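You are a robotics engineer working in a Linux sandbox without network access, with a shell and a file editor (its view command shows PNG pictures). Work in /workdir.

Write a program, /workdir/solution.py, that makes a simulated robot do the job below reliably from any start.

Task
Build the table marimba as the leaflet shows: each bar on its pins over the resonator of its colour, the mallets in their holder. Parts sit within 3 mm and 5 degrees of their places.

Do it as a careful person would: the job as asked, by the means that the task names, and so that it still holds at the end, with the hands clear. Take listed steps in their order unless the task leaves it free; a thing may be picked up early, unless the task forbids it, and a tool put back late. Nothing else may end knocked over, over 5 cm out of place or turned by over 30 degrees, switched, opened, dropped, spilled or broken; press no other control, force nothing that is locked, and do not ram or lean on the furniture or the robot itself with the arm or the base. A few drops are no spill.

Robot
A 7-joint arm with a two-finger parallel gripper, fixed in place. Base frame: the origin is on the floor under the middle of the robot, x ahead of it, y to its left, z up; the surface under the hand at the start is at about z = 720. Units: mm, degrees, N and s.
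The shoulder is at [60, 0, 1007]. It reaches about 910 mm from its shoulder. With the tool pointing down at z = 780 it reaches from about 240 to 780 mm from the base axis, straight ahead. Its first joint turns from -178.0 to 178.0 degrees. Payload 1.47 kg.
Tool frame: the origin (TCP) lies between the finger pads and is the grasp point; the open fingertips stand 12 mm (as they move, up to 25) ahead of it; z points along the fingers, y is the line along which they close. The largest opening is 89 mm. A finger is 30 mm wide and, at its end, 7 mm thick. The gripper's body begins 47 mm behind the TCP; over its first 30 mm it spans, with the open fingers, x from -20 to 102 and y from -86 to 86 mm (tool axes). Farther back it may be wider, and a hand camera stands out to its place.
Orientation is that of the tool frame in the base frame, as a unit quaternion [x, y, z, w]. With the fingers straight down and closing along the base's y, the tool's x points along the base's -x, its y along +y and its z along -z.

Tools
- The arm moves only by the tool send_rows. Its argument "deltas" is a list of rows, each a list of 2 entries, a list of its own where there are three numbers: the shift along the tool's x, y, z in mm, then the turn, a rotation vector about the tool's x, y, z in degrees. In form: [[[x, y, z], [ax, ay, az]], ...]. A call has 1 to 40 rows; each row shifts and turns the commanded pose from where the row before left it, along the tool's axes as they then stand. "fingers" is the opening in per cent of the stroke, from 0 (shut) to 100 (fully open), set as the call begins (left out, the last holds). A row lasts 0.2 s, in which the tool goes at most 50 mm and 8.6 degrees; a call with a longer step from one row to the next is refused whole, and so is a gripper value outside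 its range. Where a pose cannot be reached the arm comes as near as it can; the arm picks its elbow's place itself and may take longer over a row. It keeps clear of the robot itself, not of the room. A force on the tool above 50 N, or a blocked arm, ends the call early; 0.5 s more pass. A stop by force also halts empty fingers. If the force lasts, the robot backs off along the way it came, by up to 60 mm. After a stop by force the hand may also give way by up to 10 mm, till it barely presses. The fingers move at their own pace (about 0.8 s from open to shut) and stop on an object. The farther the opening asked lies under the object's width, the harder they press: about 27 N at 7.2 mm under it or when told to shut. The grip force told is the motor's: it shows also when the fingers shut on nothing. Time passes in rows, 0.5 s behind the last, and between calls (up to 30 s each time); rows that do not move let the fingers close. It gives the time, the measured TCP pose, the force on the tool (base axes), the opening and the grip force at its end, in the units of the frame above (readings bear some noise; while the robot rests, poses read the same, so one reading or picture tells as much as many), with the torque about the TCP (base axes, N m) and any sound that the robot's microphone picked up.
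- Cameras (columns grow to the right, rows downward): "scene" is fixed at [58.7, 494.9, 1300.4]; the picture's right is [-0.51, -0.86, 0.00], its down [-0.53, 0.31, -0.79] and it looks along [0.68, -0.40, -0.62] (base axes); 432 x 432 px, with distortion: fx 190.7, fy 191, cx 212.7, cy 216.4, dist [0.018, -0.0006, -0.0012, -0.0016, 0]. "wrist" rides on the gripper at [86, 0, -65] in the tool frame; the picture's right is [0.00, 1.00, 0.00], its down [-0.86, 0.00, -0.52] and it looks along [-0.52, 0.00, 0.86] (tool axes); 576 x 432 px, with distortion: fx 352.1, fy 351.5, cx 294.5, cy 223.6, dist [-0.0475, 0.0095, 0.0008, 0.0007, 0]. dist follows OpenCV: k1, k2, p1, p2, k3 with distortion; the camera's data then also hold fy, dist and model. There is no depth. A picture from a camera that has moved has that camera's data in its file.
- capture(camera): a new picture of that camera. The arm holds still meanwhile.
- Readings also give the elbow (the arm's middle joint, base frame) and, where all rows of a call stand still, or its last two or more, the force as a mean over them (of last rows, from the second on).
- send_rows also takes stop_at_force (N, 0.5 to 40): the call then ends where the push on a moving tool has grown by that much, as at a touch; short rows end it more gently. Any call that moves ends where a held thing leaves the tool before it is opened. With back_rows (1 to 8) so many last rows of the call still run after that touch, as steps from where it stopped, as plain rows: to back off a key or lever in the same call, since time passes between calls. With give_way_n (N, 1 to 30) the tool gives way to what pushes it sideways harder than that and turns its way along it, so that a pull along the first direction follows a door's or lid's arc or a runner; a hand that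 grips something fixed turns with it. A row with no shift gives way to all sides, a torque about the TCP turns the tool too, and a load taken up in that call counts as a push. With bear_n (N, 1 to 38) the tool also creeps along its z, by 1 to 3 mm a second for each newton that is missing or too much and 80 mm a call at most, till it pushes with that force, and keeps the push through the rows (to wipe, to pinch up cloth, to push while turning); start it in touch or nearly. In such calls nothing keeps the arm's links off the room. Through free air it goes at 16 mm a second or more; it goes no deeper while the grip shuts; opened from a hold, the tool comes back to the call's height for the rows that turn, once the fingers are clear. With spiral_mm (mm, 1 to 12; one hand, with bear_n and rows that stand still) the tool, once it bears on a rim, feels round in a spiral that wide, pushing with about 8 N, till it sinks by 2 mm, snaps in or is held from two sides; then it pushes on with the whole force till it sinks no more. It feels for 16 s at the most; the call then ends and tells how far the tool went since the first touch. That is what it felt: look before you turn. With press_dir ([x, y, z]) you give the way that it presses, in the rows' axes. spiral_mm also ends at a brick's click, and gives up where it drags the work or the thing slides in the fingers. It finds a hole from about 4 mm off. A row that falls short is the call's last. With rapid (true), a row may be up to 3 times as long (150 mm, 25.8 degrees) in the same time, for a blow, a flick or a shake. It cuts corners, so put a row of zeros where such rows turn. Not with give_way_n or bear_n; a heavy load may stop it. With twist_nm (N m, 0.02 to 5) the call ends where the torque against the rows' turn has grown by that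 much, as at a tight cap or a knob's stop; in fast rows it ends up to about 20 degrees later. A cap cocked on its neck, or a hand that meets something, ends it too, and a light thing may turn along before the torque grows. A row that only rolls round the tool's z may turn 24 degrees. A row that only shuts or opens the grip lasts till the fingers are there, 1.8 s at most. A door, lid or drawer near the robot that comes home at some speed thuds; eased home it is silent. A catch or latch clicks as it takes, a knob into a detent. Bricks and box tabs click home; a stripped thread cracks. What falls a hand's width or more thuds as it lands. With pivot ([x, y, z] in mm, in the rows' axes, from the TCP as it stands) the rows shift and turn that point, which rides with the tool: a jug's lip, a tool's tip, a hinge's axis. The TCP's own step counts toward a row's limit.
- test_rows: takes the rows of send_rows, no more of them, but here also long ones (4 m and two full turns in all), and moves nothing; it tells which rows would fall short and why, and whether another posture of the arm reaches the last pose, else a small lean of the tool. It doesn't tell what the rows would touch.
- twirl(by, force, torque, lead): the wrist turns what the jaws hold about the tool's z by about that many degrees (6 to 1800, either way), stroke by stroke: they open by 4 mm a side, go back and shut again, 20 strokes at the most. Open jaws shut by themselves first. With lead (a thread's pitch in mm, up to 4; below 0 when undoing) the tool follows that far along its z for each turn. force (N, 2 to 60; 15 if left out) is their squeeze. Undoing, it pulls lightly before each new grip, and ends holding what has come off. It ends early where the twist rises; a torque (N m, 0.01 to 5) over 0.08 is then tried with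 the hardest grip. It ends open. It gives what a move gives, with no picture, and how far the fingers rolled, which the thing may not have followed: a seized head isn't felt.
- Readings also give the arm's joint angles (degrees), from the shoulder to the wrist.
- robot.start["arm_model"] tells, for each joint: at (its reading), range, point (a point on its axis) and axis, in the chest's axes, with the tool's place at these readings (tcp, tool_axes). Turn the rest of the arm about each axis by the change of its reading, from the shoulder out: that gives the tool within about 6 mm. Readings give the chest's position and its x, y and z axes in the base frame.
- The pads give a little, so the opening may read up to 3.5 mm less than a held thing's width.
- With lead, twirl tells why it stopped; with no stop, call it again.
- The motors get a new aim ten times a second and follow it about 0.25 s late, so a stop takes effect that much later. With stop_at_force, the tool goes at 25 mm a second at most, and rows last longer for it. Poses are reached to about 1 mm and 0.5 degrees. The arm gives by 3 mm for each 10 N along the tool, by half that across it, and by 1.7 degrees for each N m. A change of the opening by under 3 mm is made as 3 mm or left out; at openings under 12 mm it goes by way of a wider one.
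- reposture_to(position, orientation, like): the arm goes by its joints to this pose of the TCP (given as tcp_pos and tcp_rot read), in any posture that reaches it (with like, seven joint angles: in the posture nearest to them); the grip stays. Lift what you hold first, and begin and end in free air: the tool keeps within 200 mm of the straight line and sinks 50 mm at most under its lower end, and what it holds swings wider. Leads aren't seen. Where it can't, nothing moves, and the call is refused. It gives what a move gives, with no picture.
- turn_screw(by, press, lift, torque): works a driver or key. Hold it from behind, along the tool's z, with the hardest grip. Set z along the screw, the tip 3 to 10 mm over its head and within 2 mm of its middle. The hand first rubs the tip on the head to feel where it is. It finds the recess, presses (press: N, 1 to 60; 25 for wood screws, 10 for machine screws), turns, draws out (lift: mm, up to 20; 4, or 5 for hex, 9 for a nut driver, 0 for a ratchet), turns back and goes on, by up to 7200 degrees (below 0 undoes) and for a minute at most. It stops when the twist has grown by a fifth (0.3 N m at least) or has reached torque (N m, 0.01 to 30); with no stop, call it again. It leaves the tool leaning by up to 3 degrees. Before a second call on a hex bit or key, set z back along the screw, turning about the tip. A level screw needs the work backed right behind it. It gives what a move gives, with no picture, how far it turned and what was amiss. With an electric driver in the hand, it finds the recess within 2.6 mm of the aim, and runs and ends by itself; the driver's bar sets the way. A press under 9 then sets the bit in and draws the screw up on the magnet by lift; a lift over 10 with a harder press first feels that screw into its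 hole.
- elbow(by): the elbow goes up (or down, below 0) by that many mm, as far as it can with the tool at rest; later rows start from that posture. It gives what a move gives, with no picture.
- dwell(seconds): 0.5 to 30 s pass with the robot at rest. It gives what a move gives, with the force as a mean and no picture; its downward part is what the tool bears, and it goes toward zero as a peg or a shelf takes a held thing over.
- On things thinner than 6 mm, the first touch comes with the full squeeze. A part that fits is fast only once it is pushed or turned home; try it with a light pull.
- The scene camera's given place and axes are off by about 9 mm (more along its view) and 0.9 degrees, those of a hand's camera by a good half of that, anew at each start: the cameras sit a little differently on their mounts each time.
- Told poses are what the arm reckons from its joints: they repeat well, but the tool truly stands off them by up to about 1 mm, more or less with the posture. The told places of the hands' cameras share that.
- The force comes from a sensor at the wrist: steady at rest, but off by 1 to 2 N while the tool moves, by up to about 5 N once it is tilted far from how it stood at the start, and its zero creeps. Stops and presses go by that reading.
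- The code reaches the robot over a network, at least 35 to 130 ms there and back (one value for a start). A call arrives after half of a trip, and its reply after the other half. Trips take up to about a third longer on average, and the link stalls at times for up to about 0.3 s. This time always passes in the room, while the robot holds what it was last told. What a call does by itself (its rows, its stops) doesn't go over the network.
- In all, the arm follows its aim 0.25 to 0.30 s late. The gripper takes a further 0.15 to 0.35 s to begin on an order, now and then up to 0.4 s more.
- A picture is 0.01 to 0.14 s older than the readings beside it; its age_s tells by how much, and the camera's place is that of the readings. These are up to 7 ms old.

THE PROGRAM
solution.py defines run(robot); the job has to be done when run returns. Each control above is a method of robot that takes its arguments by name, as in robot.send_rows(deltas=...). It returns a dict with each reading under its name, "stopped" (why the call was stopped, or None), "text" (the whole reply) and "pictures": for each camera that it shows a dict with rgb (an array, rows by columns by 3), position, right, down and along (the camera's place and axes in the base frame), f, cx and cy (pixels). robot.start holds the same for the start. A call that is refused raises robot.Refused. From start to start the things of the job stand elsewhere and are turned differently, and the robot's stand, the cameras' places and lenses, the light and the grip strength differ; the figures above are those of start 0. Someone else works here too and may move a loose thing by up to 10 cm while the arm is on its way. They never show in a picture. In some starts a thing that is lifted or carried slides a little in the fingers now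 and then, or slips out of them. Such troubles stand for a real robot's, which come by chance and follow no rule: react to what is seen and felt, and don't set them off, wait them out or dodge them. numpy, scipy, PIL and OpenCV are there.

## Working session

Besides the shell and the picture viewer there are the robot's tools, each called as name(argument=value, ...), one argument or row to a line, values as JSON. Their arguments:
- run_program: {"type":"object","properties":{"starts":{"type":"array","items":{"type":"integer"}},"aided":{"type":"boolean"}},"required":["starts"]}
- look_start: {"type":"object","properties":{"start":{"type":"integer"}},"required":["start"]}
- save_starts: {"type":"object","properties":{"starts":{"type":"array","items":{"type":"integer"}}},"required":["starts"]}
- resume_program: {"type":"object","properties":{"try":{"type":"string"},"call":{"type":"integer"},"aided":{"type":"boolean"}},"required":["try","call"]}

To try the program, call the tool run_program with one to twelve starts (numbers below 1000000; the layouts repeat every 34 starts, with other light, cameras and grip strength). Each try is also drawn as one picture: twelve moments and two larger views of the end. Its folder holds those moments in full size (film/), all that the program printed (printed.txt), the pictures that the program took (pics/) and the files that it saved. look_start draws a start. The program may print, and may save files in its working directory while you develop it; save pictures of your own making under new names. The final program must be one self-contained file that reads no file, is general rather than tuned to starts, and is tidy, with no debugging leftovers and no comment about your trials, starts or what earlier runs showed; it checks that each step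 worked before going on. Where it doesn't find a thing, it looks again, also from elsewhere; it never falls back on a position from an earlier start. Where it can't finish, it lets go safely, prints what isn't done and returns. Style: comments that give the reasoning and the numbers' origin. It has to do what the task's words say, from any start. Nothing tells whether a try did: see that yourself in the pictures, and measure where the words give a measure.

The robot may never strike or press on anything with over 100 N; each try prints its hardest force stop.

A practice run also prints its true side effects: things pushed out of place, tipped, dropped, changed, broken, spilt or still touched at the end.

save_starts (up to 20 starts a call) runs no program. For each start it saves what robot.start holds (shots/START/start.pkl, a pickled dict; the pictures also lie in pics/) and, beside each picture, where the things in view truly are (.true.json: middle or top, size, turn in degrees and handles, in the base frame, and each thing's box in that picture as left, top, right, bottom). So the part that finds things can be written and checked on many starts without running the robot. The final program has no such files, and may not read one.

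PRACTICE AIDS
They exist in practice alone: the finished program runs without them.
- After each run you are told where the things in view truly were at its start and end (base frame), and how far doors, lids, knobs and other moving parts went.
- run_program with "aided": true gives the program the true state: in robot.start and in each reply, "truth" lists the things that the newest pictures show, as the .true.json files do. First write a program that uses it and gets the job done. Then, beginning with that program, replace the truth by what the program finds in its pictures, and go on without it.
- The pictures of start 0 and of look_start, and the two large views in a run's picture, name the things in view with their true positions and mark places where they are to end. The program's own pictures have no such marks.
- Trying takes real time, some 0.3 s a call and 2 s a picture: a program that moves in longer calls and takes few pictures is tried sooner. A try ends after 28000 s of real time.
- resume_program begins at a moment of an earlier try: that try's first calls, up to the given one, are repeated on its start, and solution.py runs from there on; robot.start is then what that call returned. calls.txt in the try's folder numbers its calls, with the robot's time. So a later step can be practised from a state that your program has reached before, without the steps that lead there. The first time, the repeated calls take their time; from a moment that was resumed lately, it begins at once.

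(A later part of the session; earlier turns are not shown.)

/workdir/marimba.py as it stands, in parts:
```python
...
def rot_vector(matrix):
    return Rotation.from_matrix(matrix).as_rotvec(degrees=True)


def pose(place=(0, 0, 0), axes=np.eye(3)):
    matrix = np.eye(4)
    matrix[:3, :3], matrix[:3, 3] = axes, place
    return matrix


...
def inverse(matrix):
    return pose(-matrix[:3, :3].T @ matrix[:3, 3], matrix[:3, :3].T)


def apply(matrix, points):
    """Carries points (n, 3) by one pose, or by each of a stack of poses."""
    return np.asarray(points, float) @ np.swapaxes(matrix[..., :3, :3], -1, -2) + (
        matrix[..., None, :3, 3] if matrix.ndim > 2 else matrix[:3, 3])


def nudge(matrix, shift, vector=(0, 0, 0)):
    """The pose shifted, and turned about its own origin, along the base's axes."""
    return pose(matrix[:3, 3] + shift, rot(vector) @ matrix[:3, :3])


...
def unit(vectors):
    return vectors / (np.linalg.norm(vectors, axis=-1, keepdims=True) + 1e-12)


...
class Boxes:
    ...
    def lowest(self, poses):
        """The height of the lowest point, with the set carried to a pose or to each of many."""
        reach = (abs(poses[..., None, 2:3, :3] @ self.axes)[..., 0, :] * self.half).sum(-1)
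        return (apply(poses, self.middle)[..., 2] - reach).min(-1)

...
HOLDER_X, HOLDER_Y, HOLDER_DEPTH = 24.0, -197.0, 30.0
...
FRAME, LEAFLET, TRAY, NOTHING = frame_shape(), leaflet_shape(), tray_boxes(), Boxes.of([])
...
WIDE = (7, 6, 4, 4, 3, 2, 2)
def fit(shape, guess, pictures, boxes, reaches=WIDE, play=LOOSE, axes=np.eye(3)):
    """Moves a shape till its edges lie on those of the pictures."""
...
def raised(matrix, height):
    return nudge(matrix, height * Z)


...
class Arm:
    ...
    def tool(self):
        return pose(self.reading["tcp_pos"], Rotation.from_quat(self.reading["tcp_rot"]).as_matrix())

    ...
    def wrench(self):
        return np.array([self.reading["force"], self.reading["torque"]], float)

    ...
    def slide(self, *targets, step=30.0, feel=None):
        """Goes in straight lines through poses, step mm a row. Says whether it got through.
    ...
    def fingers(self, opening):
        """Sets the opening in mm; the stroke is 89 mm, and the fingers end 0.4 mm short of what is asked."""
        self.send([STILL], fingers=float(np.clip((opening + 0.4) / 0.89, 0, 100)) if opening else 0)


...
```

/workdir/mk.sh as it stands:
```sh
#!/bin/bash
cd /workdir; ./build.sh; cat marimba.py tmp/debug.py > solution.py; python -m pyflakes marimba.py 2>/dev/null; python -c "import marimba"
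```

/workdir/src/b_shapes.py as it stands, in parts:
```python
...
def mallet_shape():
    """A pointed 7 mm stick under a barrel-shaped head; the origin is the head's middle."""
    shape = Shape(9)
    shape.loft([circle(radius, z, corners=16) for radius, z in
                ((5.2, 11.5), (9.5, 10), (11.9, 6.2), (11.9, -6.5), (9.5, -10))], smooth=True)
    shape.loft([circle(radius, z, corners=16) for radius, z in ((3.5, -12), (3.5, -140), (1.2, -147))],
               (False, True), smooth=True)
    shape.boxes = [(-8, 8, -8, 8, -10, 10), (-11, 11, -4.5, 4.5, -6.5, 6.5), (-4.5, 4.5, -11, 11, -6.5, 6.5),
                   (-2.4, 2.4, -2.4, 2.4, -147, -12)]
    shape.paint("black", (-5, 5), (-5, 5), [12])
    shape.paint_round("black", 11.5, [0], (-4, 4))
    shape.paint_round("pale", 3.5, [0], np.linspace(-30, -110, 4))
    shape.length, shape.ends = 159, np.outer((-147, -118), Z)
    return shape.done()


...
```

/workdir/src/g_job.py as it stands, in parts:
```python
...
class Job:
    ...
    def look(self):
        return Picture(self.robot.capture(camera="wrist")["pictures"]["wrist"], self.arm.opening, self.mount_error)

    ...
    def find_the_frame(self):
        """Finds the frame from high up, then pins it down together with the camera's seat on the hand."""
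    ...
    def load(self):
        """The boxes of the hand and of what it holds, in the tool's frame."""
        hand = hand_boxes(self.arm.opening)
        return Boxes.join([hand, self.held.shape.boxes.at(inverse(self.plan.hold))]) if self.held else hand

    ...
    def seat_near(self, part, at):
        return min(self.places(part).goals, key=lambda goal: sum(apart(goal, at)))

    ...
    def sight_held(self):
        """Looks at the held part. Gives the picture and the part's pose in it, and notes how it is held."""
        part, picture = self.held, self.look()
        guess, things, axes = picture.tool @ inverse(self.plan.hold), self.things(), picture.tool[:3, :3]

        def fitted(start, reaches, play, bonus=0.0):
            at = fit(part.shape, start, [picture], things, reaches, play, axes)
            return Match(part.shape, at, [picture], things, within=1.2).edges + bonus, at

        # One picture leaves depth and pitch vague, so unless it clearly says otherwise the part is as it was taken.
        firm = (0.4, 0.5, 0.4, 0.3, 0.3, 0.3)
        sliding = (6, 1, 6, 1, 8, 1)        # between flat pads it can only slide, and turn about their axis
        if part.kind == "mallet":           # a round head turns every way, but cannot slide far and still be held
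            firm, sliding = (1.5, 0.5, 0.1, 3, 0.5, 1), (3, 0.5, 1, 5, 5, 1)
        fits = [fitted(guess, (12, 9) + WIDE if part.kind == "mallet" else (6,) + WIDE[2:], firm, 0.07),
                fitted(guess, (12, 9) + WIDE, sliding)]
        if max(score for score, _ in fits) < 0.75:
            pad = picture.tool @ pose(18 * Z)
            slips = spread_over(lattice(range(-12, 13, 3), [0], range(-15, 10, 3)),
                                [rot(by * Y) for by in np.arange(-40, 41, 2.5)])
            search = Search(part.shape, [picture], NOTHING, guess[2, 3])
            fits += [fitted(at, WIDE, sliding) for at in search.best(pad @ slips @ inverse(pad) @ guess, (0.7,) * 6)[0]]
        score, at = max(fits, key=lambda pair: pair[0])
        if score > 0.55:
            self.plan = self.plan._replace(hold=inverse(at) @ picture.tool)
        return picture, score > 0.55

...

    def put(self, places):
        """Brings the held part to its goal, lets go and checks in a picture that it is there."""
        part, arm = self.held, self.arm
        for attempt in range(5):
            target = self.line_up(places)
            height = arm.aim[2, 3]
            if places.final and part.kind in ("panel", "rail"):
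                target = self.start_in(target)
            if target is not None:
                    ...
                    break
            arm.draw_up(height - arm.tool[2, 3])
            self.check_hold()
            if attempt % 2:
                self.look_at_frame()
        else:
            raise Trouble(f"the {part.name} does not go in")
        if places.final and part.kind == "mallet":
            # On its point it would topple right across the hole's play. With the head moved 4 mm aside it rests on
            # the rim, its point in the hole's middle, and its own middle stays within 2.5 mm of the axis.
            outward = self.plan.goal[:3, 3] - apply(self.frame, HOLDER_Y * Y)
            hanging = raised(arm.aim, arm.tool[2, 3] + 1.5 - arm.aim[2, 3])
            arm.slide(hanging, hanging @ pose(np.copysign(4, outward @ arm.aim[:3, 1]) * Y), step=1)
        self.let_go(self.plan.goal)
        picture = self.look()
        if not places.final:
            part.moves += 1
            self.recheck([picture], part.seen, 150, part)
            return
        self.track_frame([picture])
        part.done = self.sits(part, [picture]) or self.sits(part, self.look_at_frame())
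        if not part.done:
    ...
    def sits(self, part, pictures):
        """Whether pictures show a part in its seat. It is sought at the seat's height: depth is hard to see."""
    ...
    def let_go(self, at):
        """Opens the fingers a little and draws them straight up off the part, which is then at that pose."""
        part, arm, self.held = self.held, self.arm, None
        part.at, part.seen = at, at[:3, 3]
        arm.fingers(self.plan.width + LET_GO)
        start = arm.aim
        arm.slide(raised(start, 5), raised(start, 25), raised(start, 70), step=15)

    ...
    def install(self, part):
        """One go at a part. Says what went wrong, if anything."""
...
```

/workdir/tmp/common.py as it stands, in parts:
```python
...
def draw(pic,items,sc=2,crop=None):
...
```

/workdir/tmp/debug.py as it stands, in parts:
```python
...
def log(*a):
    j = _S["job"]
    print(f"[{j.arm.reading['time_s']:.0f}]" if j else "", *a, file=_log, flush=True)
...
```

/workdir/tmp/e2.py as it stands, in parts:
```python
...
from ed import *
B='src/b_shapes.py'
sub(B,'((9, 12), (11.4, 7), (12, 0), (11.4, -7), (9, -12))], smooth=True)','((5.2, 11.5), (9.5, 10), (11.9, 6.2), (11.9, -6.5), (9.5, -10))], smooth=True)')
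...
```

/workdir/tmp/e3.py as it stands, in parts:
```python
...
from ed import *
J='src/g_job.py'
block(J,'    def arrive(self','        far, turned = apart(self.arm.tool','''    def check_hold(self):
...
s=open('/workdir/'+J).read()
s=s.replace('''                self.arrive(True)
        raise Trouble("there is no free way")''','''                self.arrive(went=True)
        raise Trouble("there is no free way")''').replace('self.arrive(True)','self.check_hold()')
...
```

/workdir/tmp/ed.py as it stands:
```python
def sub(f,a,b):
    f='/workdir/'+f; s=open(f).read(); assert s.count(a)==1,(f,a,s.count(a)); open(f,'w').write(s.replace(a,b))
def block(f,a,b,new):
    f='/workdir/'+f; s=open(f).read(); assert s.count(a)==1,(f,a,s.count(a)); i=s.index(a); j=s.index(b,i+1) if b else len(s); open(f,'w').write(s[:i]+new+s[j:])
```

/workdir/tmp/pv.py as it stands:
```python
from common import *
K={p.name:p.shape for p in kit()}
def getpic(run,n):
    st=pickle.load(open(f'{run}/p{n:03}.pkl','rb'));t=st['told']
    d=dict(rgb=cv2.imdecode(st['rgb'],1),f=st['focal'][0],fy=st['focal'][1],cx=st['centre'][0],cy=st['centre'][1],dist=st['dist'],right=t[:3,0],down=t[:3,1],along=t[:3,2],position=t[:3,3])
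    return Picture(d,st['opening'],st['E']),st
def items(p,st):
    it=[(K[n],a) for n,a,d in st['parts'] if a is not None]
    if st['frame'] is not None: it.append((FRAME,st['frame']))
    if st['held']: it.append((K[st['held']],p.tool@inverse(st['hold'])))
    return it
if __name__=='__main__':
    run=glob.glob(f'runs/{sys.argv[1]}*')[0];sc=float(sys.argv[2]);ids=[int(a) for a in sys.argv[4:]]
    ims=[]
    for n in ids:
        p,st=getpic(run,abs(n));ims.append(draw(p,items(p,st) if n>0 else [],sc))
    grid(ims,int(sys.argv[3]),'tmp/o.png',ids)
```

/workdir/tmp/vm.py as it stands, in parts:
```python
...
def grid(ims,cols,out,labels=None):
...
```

```bash
cd /workdir && sed 's/  */ /g' runs/017*/log.txt | grep -v "bar 3 edges"| sed 's/ q \[.*//' | cut -c1-150
```

```text
[648] MALLET [ 468. -312. 876.] cost 1.9 w24/38 tilt 2/0 drop 0 final True hold [ 0. 0. 11.28]
[653] pic 1 lag [-0.18 0.26 0.71 0.09 -0.11 0.08]
[653] approach: moved [-0.57 0.82 0.03 -0.09 -0. -1.34]
[660] took: width 23.6 25.0 F [-0.4, 0.3, -0.2]
[665] pic 2 lag [-0.16 0.36 0.15 0.14 -0.3 -0.07]
[665] held: change [ 1.28 -0.13 -0. 0.02 0.73 0.08] edges 0.93 paint 0.88 n 51
[670] lowered [ 2.29 0.01 0.42 -0.16 -0.19 -0.2 ] F [0.0, 0.7, 4.1] T [0.02, -0.21, 0.01]
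[676] pic 3 lag [ 0.02 -0.15 0.95 0.08 -0.09 -0.16]
[676] sits mallet 1 edges 0.87 n 42 [ 2.16 7.12 -0.21 -3.4 0.6 0.11]
[676] MALLET [ 540. -315. 876.] cost 1.8 w24/38 tilt 0/0 drop 0 final True hold [ 0. 0. 11.28]
[682] pic 4 lag [-0.95 0.05 0.19 0.03 -0.01 0.23]
[682] approach: moved [-0.28 -0.16 -0.02 -0.04 0.24 -2.79]
[689] took: width 22.8 25.3 F [-0.7, 0.2, -0.3]
[695] pic 5 lag [-0.05 0.17 0.32 -0.13 -0.11 -0.22]
[695] held: change [ 0.76 0.07 -0. 0.06 0.59 0.02] edges 0.89 paint 0.67 n 51
[698] lowered [ 0.64 0.47 30.06 0.01 0.11 0.24] F [-0.6, 0.2, 0.3] T [-0.09, -0.1, 0.01]
[698] NOT IN [ 0.64 0.47 30.06 0.01 0.11 0.24]
[700] pic 6 lag [ 0.14 0.54 -0.32 -0.2 -0.32 -0.24]
[700] held: change [-0.43 -0.01 0.01 0.71 -0.65 -0.06] edges 0.89 paint 0.67 n 52
[705] lowered [ 1.28 0.06 -0.13 -0.05 -0.37 -0.19] F [-0.5, 0.4, 0.7] T [-0.05, -0.1, 0.0]
[710] pic 7 lag [ 0.14 0.06 -0.15 0.21 -0.34 -0.21]
[710] sits mallet 1 edges 0.90 n 38 [-1.82 4.02 -0.11 -1.27 -1.03 -0.04]
[712] pic 8 lag [-0.74 1.05 -0.09 -0.06 -0.2 0.04]
[716] pic 9 lag [ 0.12 0.79 0.01 0.09 0.09 -0.1 ]
[721] pic 10 lag [-0.23 0.25 0.49 -0.05 -0.34 0.12]
[721] sits mallet 3 edges 0.84 n 41 [ 3.63 7.23 -0.16 -3.05 1.33 0.01]
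[721] NOT SITTING mallet 3 edges 0.91 n 42 [-1.82 4.02 -0.11 -1.27 -1.03 -0.04]
[724] pic 11 lag [-0.18 -0.28 0.1 0. 0.02 0.13]
[729] pic 12 lag [ 0.13 0.62 -0.41 0. -0.06 -0.03]
[729] located; missing ['mallet']
[735] pic 13 lag [-0.55 0.38 0.01 0.04 -0.2 0.1 ]
[738] pic 14 lag [-0.55 0.09 0.6 0.17 -0.18 -0.15]
[740] pic 15 lag [-0.07 0.25 0.37 0.13 -0.28 0.27]
[744] pic 16 lag [-0.38 0.45 0.51 -0.13 0.02 0.04]
[748] pic 17 lag [-0.01 1.06 -0.46 0.01 -0.04 0.26]
[750] pic 18 lag [-0.62 0.25 -0.25 0.17 0. -0.03]
[752] pic 19 lag [-1.27 0.36 0. -0.03 0.07 -0.09]
[756] pic 20 lag [-0.66 0.09 0.16 -0.02 0.1 -0.24]
[756] located; missing ['mallet']
[763] pic 21 lag [-0.31 0.46 -0.25 0.07 -0.23 -0.25]
[766] pic 22 lag [ 0.13 0.28 -0.03 -0.04 -0.04 -0.13]
[769] pic 23 lag [-0.73 1.56 0.24 -0.18 -0.19 -0.03]
[772] pic 24 lag [-0.4 0.52 0.7 -0.01 -0.08 -0.02]
[776] pic 25 lag [-0.14 0.48 0.4 0. -0.13 -0.02]
[778] pic 26 lag [-0.73 -0.04 -0.2 0.08 0.05 -0.14]
[780] pic 27 lag [-0.01 0.35 -0.54 -0.03 -0.07 0.23]
[783] pic 28 lag [-0.21 0.74 0.26 0.08 -0.04 -0.09]
[783] located; missing []
[783] ! prepare the hand finds no room to take the mallet
[783] ! approach the hand finds no room to take the mallet
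[790] pic 29 lag [-0.12 0.59 -0.27 0.01 -0.06 0.08]
[794] pic 30 lag [-0.27 0.2 0.12 -0.06 0.06 -0.06]
[799] pic 31 lag [-0.48 0.03 0.14 0.11 -0.08 0.09]
[799] sits mallet 3 edges 0.91 n 41 [ 3.46 7.06 -0.16 -3.07 1.36 -0.03]
[799] ! prepare the hand finds no room to take the mallet
[799] ! approach the hand finds no room to take the mallet
[802] pic 32 lag [-0.32 0.76 -0.21 -0.04 -0.14 -0.13]
[806] pic 33 lag [-0.08 0.32 0.5 -0.1 0.02 0.08]
[811] pic 34 lag [-0.4 -0.18 0.51 0.11 -0.3 0.12]
[811] sits mallet 3 edges 0.89 n 42 [ 3.53 7.39 -0.36 -3.67 2.07 -0.27]
[811] ! prepare the hand finds no room to take the mallet
[811] ! approach the hand finds no room to take the mallet
[814] pic 35 lag [ 0.07 1.08 0.17 -0.09 -0.06 -0.03]
[818] pic 36 lag [ 0.38 0.32 0.4 0.15 -0.09 -0.12]
[823] pic 37 lag [-0.39 0.15 0.12 -0.18 -0.21 0.09]
[823] sits mallet 3 edges 0.91 n 41 [ 3.37 7. -0.16 -3.06 1.35 0.15]
[825] cpu 21 pictures 37
```

```bash
cd /workdir && export OMP_NUM_THREADS=1 OPENBLAS_NUM_THREADS=1 && cat > tmp/t21.py <<'E'
from pv import *
ims=[];ids=[]
for run,n in [('016_start26',2),('016_start26',5),('017_start26',2),('017_start26',5),('017_start26',6),('014_start3',103),('013_start25',82)]:
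    p,st=getpic('runs/'+run,n);at=p.tool@inverse(st['hold'])
    at=fit(K['mallet'],at,[p],NOTHING,(12,9)+WIDE,(2,.5,.05,3,.01,1),p.tool[:3,:3])
    print(run,n,apply(inverse(p.tool),apply(at,[(0,0,0),(0,0,-147)])).ravel(),apply(inverse(st['hold']),[(0,0,0),(0,0,-147)]).ravel())
    ims.append(draw(p,[(K['mallet'],at)],10,(apply(at,(0,0,-138)),130)));ids.append(n)
for run,n in [('017_start26',1),('017_start26',4),('017_start26',3),('017_start26',7),('014_start3',98),('014_start3',102),('014_start3',101)]:
    p,st=getpic('runs/'+run,n);ms=[a for nm,a,d in st['parts'] if nm=='mallet']
    a=min(ms,key=lambda a:np.linalg.norm(a[:2,3]-p.tool[:2,3]))
    F=st['frame'];holes=[F@pose(h) for h in ((15,-430,156),(-55,-430,156),(24,-197,204),(-24,-197,204))]
    a=min(holes,key=lambda h:np.linalg.norm(h[:3,3]-a[:3,3]))
    ims.append(draw(p,[(K['mallet'],a)],1.7,(apply(a,(0,0,-40)),130)));ids.append(n)
grid(ims,7,'tmp/o.png',ids)
E
python tmp/t21.py
```

```text
016_start26 2 [  1.06   0.21  11.14   1.67   0.12 158.13] [ -0.04   0.46  11.14   0.57   0.29 158.13]
016_start26 5 [  0.74   0.07  11.62   0.45  -0.64 158.62] [  0.06  -0.17  11.62  -0.24  -1.06 158.62]
017_start26 2 [  1.23   0.01  11.15   1.46  -0.   158.15] [ -0.04   0.14  11.15   0.19   0.2  158.15]
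017_start26 5 [  0.91   0.19  11.32   0.33   0.29 158.32] [  0.1    0.1   11.32  -0.49   0.4  158.32]
017_start26 6 [  0.34   0.18  11.32   1.26  -1.53 158.31] [  0.86   0.18  11.32   1.78   0.32 158.31]
014_start3 103 [ -1.53   0.24  11.74  -1.74  -0.24 158.74] [  0.32   0.6   11.74   0.11   1.06 158.74]
013_start25 82 [ -0.38  -0.05  11.3    0.17  -0.43 158.3 ] [  0.1    0.25  11.3    0.65  -0.03 158.3 ]
```

View /workdir/tmp/o.png

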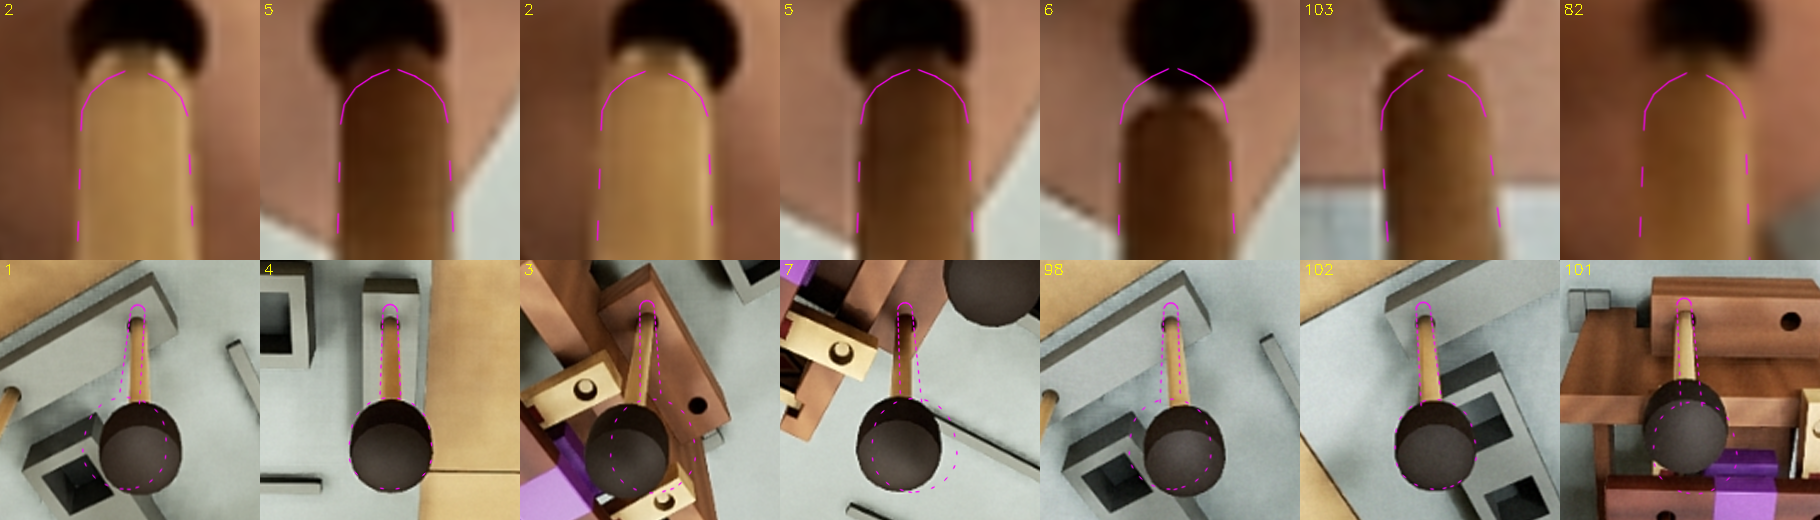

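```bash
cd /workdir && cat > tmp/e4.py <<'E'
import sys; sys.path.insert(0,'tmp')
from ed import *
B='src/b_shapes.py'
sub(B,'(3.5, -140), (1.2, -147)','(3.5, -144.5), (1.5, -147)')
sub(B,'np.outer((-147, -118), Z)','np.outer([-118], Z)')
J='src/g_job.py'
sub(J,'(1.5, 0.5, 0.1, 3, 0.5, 1), (3, 0.5, 1, 5, 5, 1)','(1.5, 0.5, 0.1, 3, 3, 1), (3, 0.5, 1, 8, 8, 1)')
E
python tmp/e4.py; cat > tmp/x2.py <<'E'
def _build(self):
    self.find_the_frame();arm=self.arm
    part=[p for p in self.parts if p.kind=="mallet"][0]
    self.install(part)
    seat=self.seat_near(part,part.at);R=(self.plan.goal@self.plan.hold)[:3,:3];y=R[:,1]
    for k in range(20):
        v=k%5
        head=part.at[:3,3]
        g=pose((*head[:2],seat[2,3]+11.3),R)
        arm.fingers(36);arm.slide(raised(g,40),g,step=10);arm.fingers(0)
        c=pose((*seat[:2,3],seat[2,3]+11.3),R);c=nudge(c,-.4*unit(c[:3,3]*(1,1,0)))
        up=raised(c,1.5);s=1 if k%2 else -1
        if v==0: arm.slide(raised(g,1.5),up,raised(c,-.5),step=1)
        if v==1: arm.slide(raised(g,1.5),up,nudge(up,4*s*y),step=1)
        if v==2: arm.slide(raised(g,1.5),up,nudge(up,-7*s*y),nudge(up,4*s*y),nudge(c,4*s*y-.5*Z),step=1)
        if v==3: arm.slide(raised(g,1.5),up,nudge(up,-7*s*y),nudge(up,2.5*s*y),nudge(c,2.5*s*y-.5*Z),step=1)
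        if v==4: arm.slide(raised(g,1.5),up,nudge(up,-7*s*y),nudge(up,1*s*y),nudge(c,1*s*y-.5*Z),step=1)
        before=arm.tool[:3,3]-seat[:3,3];W=arm.wrench.ravel()
        arm.fingers(30);a=arm.aim;arm.slide(raised(a,5),raised(a,25),raised(a,70),step=15)
        ok=self.sits(part,[self.look()]);h=part.at[:3,3]-seat[:3,3]
        log("VAR",v,ok,before,h[:2],round(np.linalg.norm(h[:2]),1),W)
Job.build=_build
E
python tmp/res.py 014_start26 81 tmp/x2.py
```

```text
014_start26 call 383
```

resume_program(
  try="014_start26",
  call=383,
)

```text
start 26: the program ran to its end; ended at 939 s after 158 calls; force stops 0; side effects: none; picture: runs/018_start26/film.png
truly, at the start (base frame, mm): red resonator middle [540.0, 410.0, 781.0], turned -90.0 degrees; red marimba bar middle [393.0, -200.0, 742.0], turned -90.0 degrees; orange resonator middle [603.0, -167.0, 777.0], turned -104.0 degrees; orange marimba bar middle [393.0, 355.0, 742.0], turned -90.0 degrees; yellow resonator middle [540.0, 520.0, 773.0], turned -90.0 degrees; yellow marimba bar middle [393.0, 465.0, 742.0], turned -90.0 degrees; green resonator middle [613.0, -224.0, 769.0], turned 143.0 degrees; green marimba bar middle [393.0, -145.0, 742.0], turned -90.0 degrees; teal resonator middle [603.0, 371.0, 765.0], turned 36.0 degrees; teal marimba bar middle [455.0, 564.0, 737.0], turned -20.0 degrees; blue resonator middle [494.0, -261.0, 761.0], turned 88.0 degrees; blue marimba bar middle [393.0, -255.0, 742.0], turned -90.0 degrees; purple resonator middle [615.0, 528.0, 757.0], turned 53.0 degrees; purple marimba bar middle [345.0, 417.0, 742.0], turned -89.0 degrees; inlaid front panel middle [401.0, 110.0, 753.0], turned -90.0 degrees; pin rail middle [357.0, 110.0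, 745.0], turned -90.0 degrees
truly, at the end (base frame, mm): red resonator middle [525.0, 250.0, 805.0], turned -90.0 degrees; red marimba bar middle [524.0, 250.0, 870.0], turned -90.0 degrees; orange resonator middle [524.0, 205.0, 809.0], turned 91.0 degrees; orange marimba bar middle [525.0, 205.0, 870.0], turned -90.0 degrees; yellow resonator middle [524.0, 160.0, 813.0], turned -90.0 degrees; yellow marimba bar middle [525.0, 160.0, 870.0], turned -90.0 degrees; green resonator middle [525.0, 115.0, 817.0], turned -90.0 degrees; green marimba bar middle [525.0, 115.0, 870.0], turned -90.0 degrees; teal resonator middle [525.0, 70.0, 821.0], turned 90.0 degrees; teal marimba bar middle [525.0, 70.0, 870.0], turned -90.0 degrees; blue resonator middle [525.0, 25.0, 825.0], turned 90.0 degrees; blue marimba bar middle [524.0, 25.0, 870.0], turned -90.0 degrees; purple resonator middle [524.0, -21.0, 829.0], turned 90.0 degrees; purple marimba bar middle [525.0, -20.0, 870.0], turned -90.0 degrees; inlaid front panel middle [459.0, 114.0, 820.0], turned -90.0 degrees; pin rail middle [484.0, 114.0, 866.0], turned -87.0 degrees
Not done: mallet
```

```bash
cd /workdir && sed 's/  */ /g' runs/018*/log.txt | head -9| sed 's/ q \[.*//' | cut -c1-150; grep VAR runs/018*/log.txt | sed 's/  */ /g' | cut -d' ' -f2- | sort -s -k2,2
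```

```text
[648] MALLET [ 468. -312. 876.] cost 1.9 w24/38 tilt 2/0 drop 0 final True hold [ 0. 0. 11.28]
[652] pic 1 lag [-0.12 -0.05 0.37 0.22 -0.1 0.02]
[652] approach: moved [-0.25 0.94 0.04 -0.16 0.02 -1.35]
[660] took: width 23.6 25.5 F [-1.1, 0.4, -0.3]
[665] pic 2 lag [-0.63 0.01 0.28 -0.11 -0.03 -0.12]
[665] held: change [ 1.43 -0.12 -0. 0. 0.13 0.09] edges 0.91 paint 0.88 n 54
[670] lowered [ 1.17 -0.19 0.15 -0.2 -0.28 -0.27] F [-0.8, 0.3, 5.2] T [-0.02, -0.09, 0.0]
[676] pic 3 lag [-0.57 0.61 0.49 0.11 -0.34 0.3 ]
[676] sits mallet 1 edges 0.85 n 42 [ 2.46 7.71 -0.21 -3.61 0.76 0.17]
VAR 0 True [ 0.06 0.73 12.48] [ 6.87 -0.49] 6.9 [ 0.8 2.7 2.1 0.23 -0.25 0. ]
VAR 0 True [-1.14 1.23 10.98] [ 4.14 -3.96] 5.7 [ 0.4 2. 0.4 0.15 -0.21 0. ]
VAR 0 True [-1.24 1.53 11.18] [ 7.18 -0.9 ] 7.2 [-0.3 0.6 3. 0.01 -0.07 0. ]
VAR 0 True [-1.94 1.73 10.18] [-8.59 0.93] 8.6 [-0.5 0.9 0.4 -0.06 -0.02 0. ]
VAR 1 True [-2.04 -0.97 13.48] [-2.82 -4.7 ] 5.5 [ 1. 3.5 -0.1 0.29 -0.32 0. ]
VAR 1 True [ 1.26 4.83 12.28] [6.63 4.73] 8.1 [-0.6 -0.6 0.1 -0.16 0. 0. ]
VAR 1 True [-3.24 -1.07 12.28] [-2.99 -4.2 ] 5.2 [ 0.7 3.3 0.2 0.26 -0.21 0.01]
VAR 1 True [-1.24 5.33 11.48] [3.2 5.92] 6.7 [-2.2 -1.9 0. -0.32 0.13 -0.02]
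VAR 2 True [ 1.96 4.13 10.88] [2.47 3.45] 4.2 [-0.6 0. 0.1 -0.12 -0.03 0. ]
VAR 2 True [-2.34 -0.87 11.88] [-1.6 1.01] 1.9 [ 1.1 3.7 1.7 0.31 -0.21 0. ]
VAR 2 True [-0.54 4.23 10.38] [2.37 3.54] 4.3 [-2.3 -1.5 2.4 -0.31 0.1 -0.01]
VAR 2 True [-4.44 -0.17 10.48] [-2.11 0.1 ] 2.1 [ 0.2 3.1 1.4 0.22 -0.25 0.01]
VAR 3 True [-1.24 -0.37 12.08] [-1.24 -0.01] 1.2 [ 0.5 3. 1.4 0.23 -0.27 -0.01]
VAR 3 True [-0.14 3.23 11.38] [1.85 2.47] 3.1 [-0.7 0.1 2.1 -0.11 -0.08 0. ]
VAR 3 True [-3.04 -0.17 10.08] [ 6.76 -2.37] 7.2 [ 0.5 2.8 1.2 0.17 -0.24 0.02]
VAR 3 True [-1.84 4.33 9.68] [-0.56 -0.46] 0.7 [-0.8 -0.2 1.9 -0.17 0. 0. ]
VAR 4 True [-0.44 2.03 11.58] [0.75 2.76] 2.9 [-0.7 0.1 1.6 -0.05 -0.1 -0.01]
VAR 4 True [-1.74 0.83 11.48] [ 7.07 -1.33] 7.2 [ 0.8 2.6 1.7 0.28 -0.23 0. ]
VAR 4 True [-1.24 2.63 10.48] [-1.46 -0.02] 1.5 [-0.8 -0.5 1.7 -0.19 0. 0. ]
VAR 4 True [-3.44 1.93 9.98] [ 7.31 -1.38] 7.4 [ 0.4 1.8 0.8 0.23 -0.25 0. ]
```

```bash
cd /workdir && export OMP_NUM_THREADS=1 OPENBLAS_NUM_THREADS=1 && cat > tmp/e5.py <<'E'
import sys; sys.path.insert(0,'tmp')
from ed import *
J='src/g_job.py'
block(J,'''            # On its point it would topple''','''        self.let_go(self.plan.goal)''','''            self.lean(target)
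''')
sub(J,'''    def put(self, places):''','''    def lean(self, target):
        """Leaves a mallet as upright as it will stay: on its point it topples right across the hole's play.

        Moving the head 7 mm aside levers the point to one wall; moving it 4 mm to the other side then levers the
        point to the hole's middle. The stick rests on the rim, with its own middle 2.3 mm off the axis.
        """
        arm = self.arm
        outward = np.copysign(1, (target[:3, 3] - apply(self.frame, HOLDER_Y * Y)) @ target[:3, 1]) * Y
        down = raised(target, arm.tool[2, 3] - target[2, 3] - 0.5)
        up = raised(down, 2)
        arm.slide(up, up @ pose(-7 * outward), up @ pose(4 * outward), down @ pose(4 * outward), step=1)

    def put(self, places):''')
E
python tmp/e5.py; ./mk.sh; grep -n -A3 "PURPLE BAR" runs/014_start20/log.txt | cut -c1-150; cat > tmp/jb.py <<'E'
from pv import *
import re
class Fake:
    Refused=Exception
    def __init__(s,st): s.start=st
def getjob(run,n):
    run=glob.glob(f'/workdir/runs/{run}*')[0];start=int(re.search(r'start(\d+)',run).group(1))
    p,st=getpic(run,n);first=pickle.load(open(f'{run}/p010.pkl','rb'))
    j=Job(Fake(pickle.load(open(f'/workdir/shots/{start%34}/start.pkl','rb'))))
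    j.mount_error,j.frame,j.tray,j.leaflet=st['E'],st['frame'],first['frame'],st['leaflet']
    pool=list(j.parts)
    for name,at,done in st['parts']:
        q=[a for a in pool if a.name==name][0];pool.remove(q);q.at,q.done=at,done
    j.overview=[getpic(run,k)[0] for k in range(1,10)]
    for v in j.overview: v.camera=v.told@st['E']
    j.arm.aim=st['aim'];j.p={q.name:q for q in j.parts}
    return j,p,st
E
cat > tmp/t23.py <<'E'
from jb import *
for n in (68,69,70):
    j,p,st=getjob('014_start20',n);b=j.p['purple bar'];print(n,b.at[:3,3],b.at[2,:3],j.tray[2,3],rot_vector(j.tray[:3,:3]),apply(inverse(j.tray),b.at[:3,3]),b.shape.boxes.lowest(b.at))
E
python tmp/t23.py
```

```text
187:[554] PURPLE BAR [379. 331. 726.] cost 8.0 w28/42 tilt 0/0 drop 0 final True hold [ 0.    0.   28.94]
188-[559]   pic 70 lag [ 0.76  0.05 -0.38 -0.05  0.18 -0.03] q [ 36.  10.  10. 129.  -3.  41. -43.]
189-[559]   ! prepare the hand finds no room to take the purple bar
190-[559]   ! approach the hand finds no room to take the purple bar
68 [378.72 330.66 726.38] [-0. -0.  1.] 719.8909382343417 [ 0.02  0.03 -0.03] [-246.69  315.83    6.21] 720.3750733564292
69 [378.72 330.66 726.38] [-0. -0.  1.] 719.8909382343417 [ 0.02  0.03 -0.03] [-246.69  315.83    6.21] 720.3750733564292
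70 [378.72 330.66 726.38] [-0. -0.  1.] 719.8909382343417 [ 0.02  0.03 -0.03] [-246.69  315.83    6.21] 720.3750733564292
```

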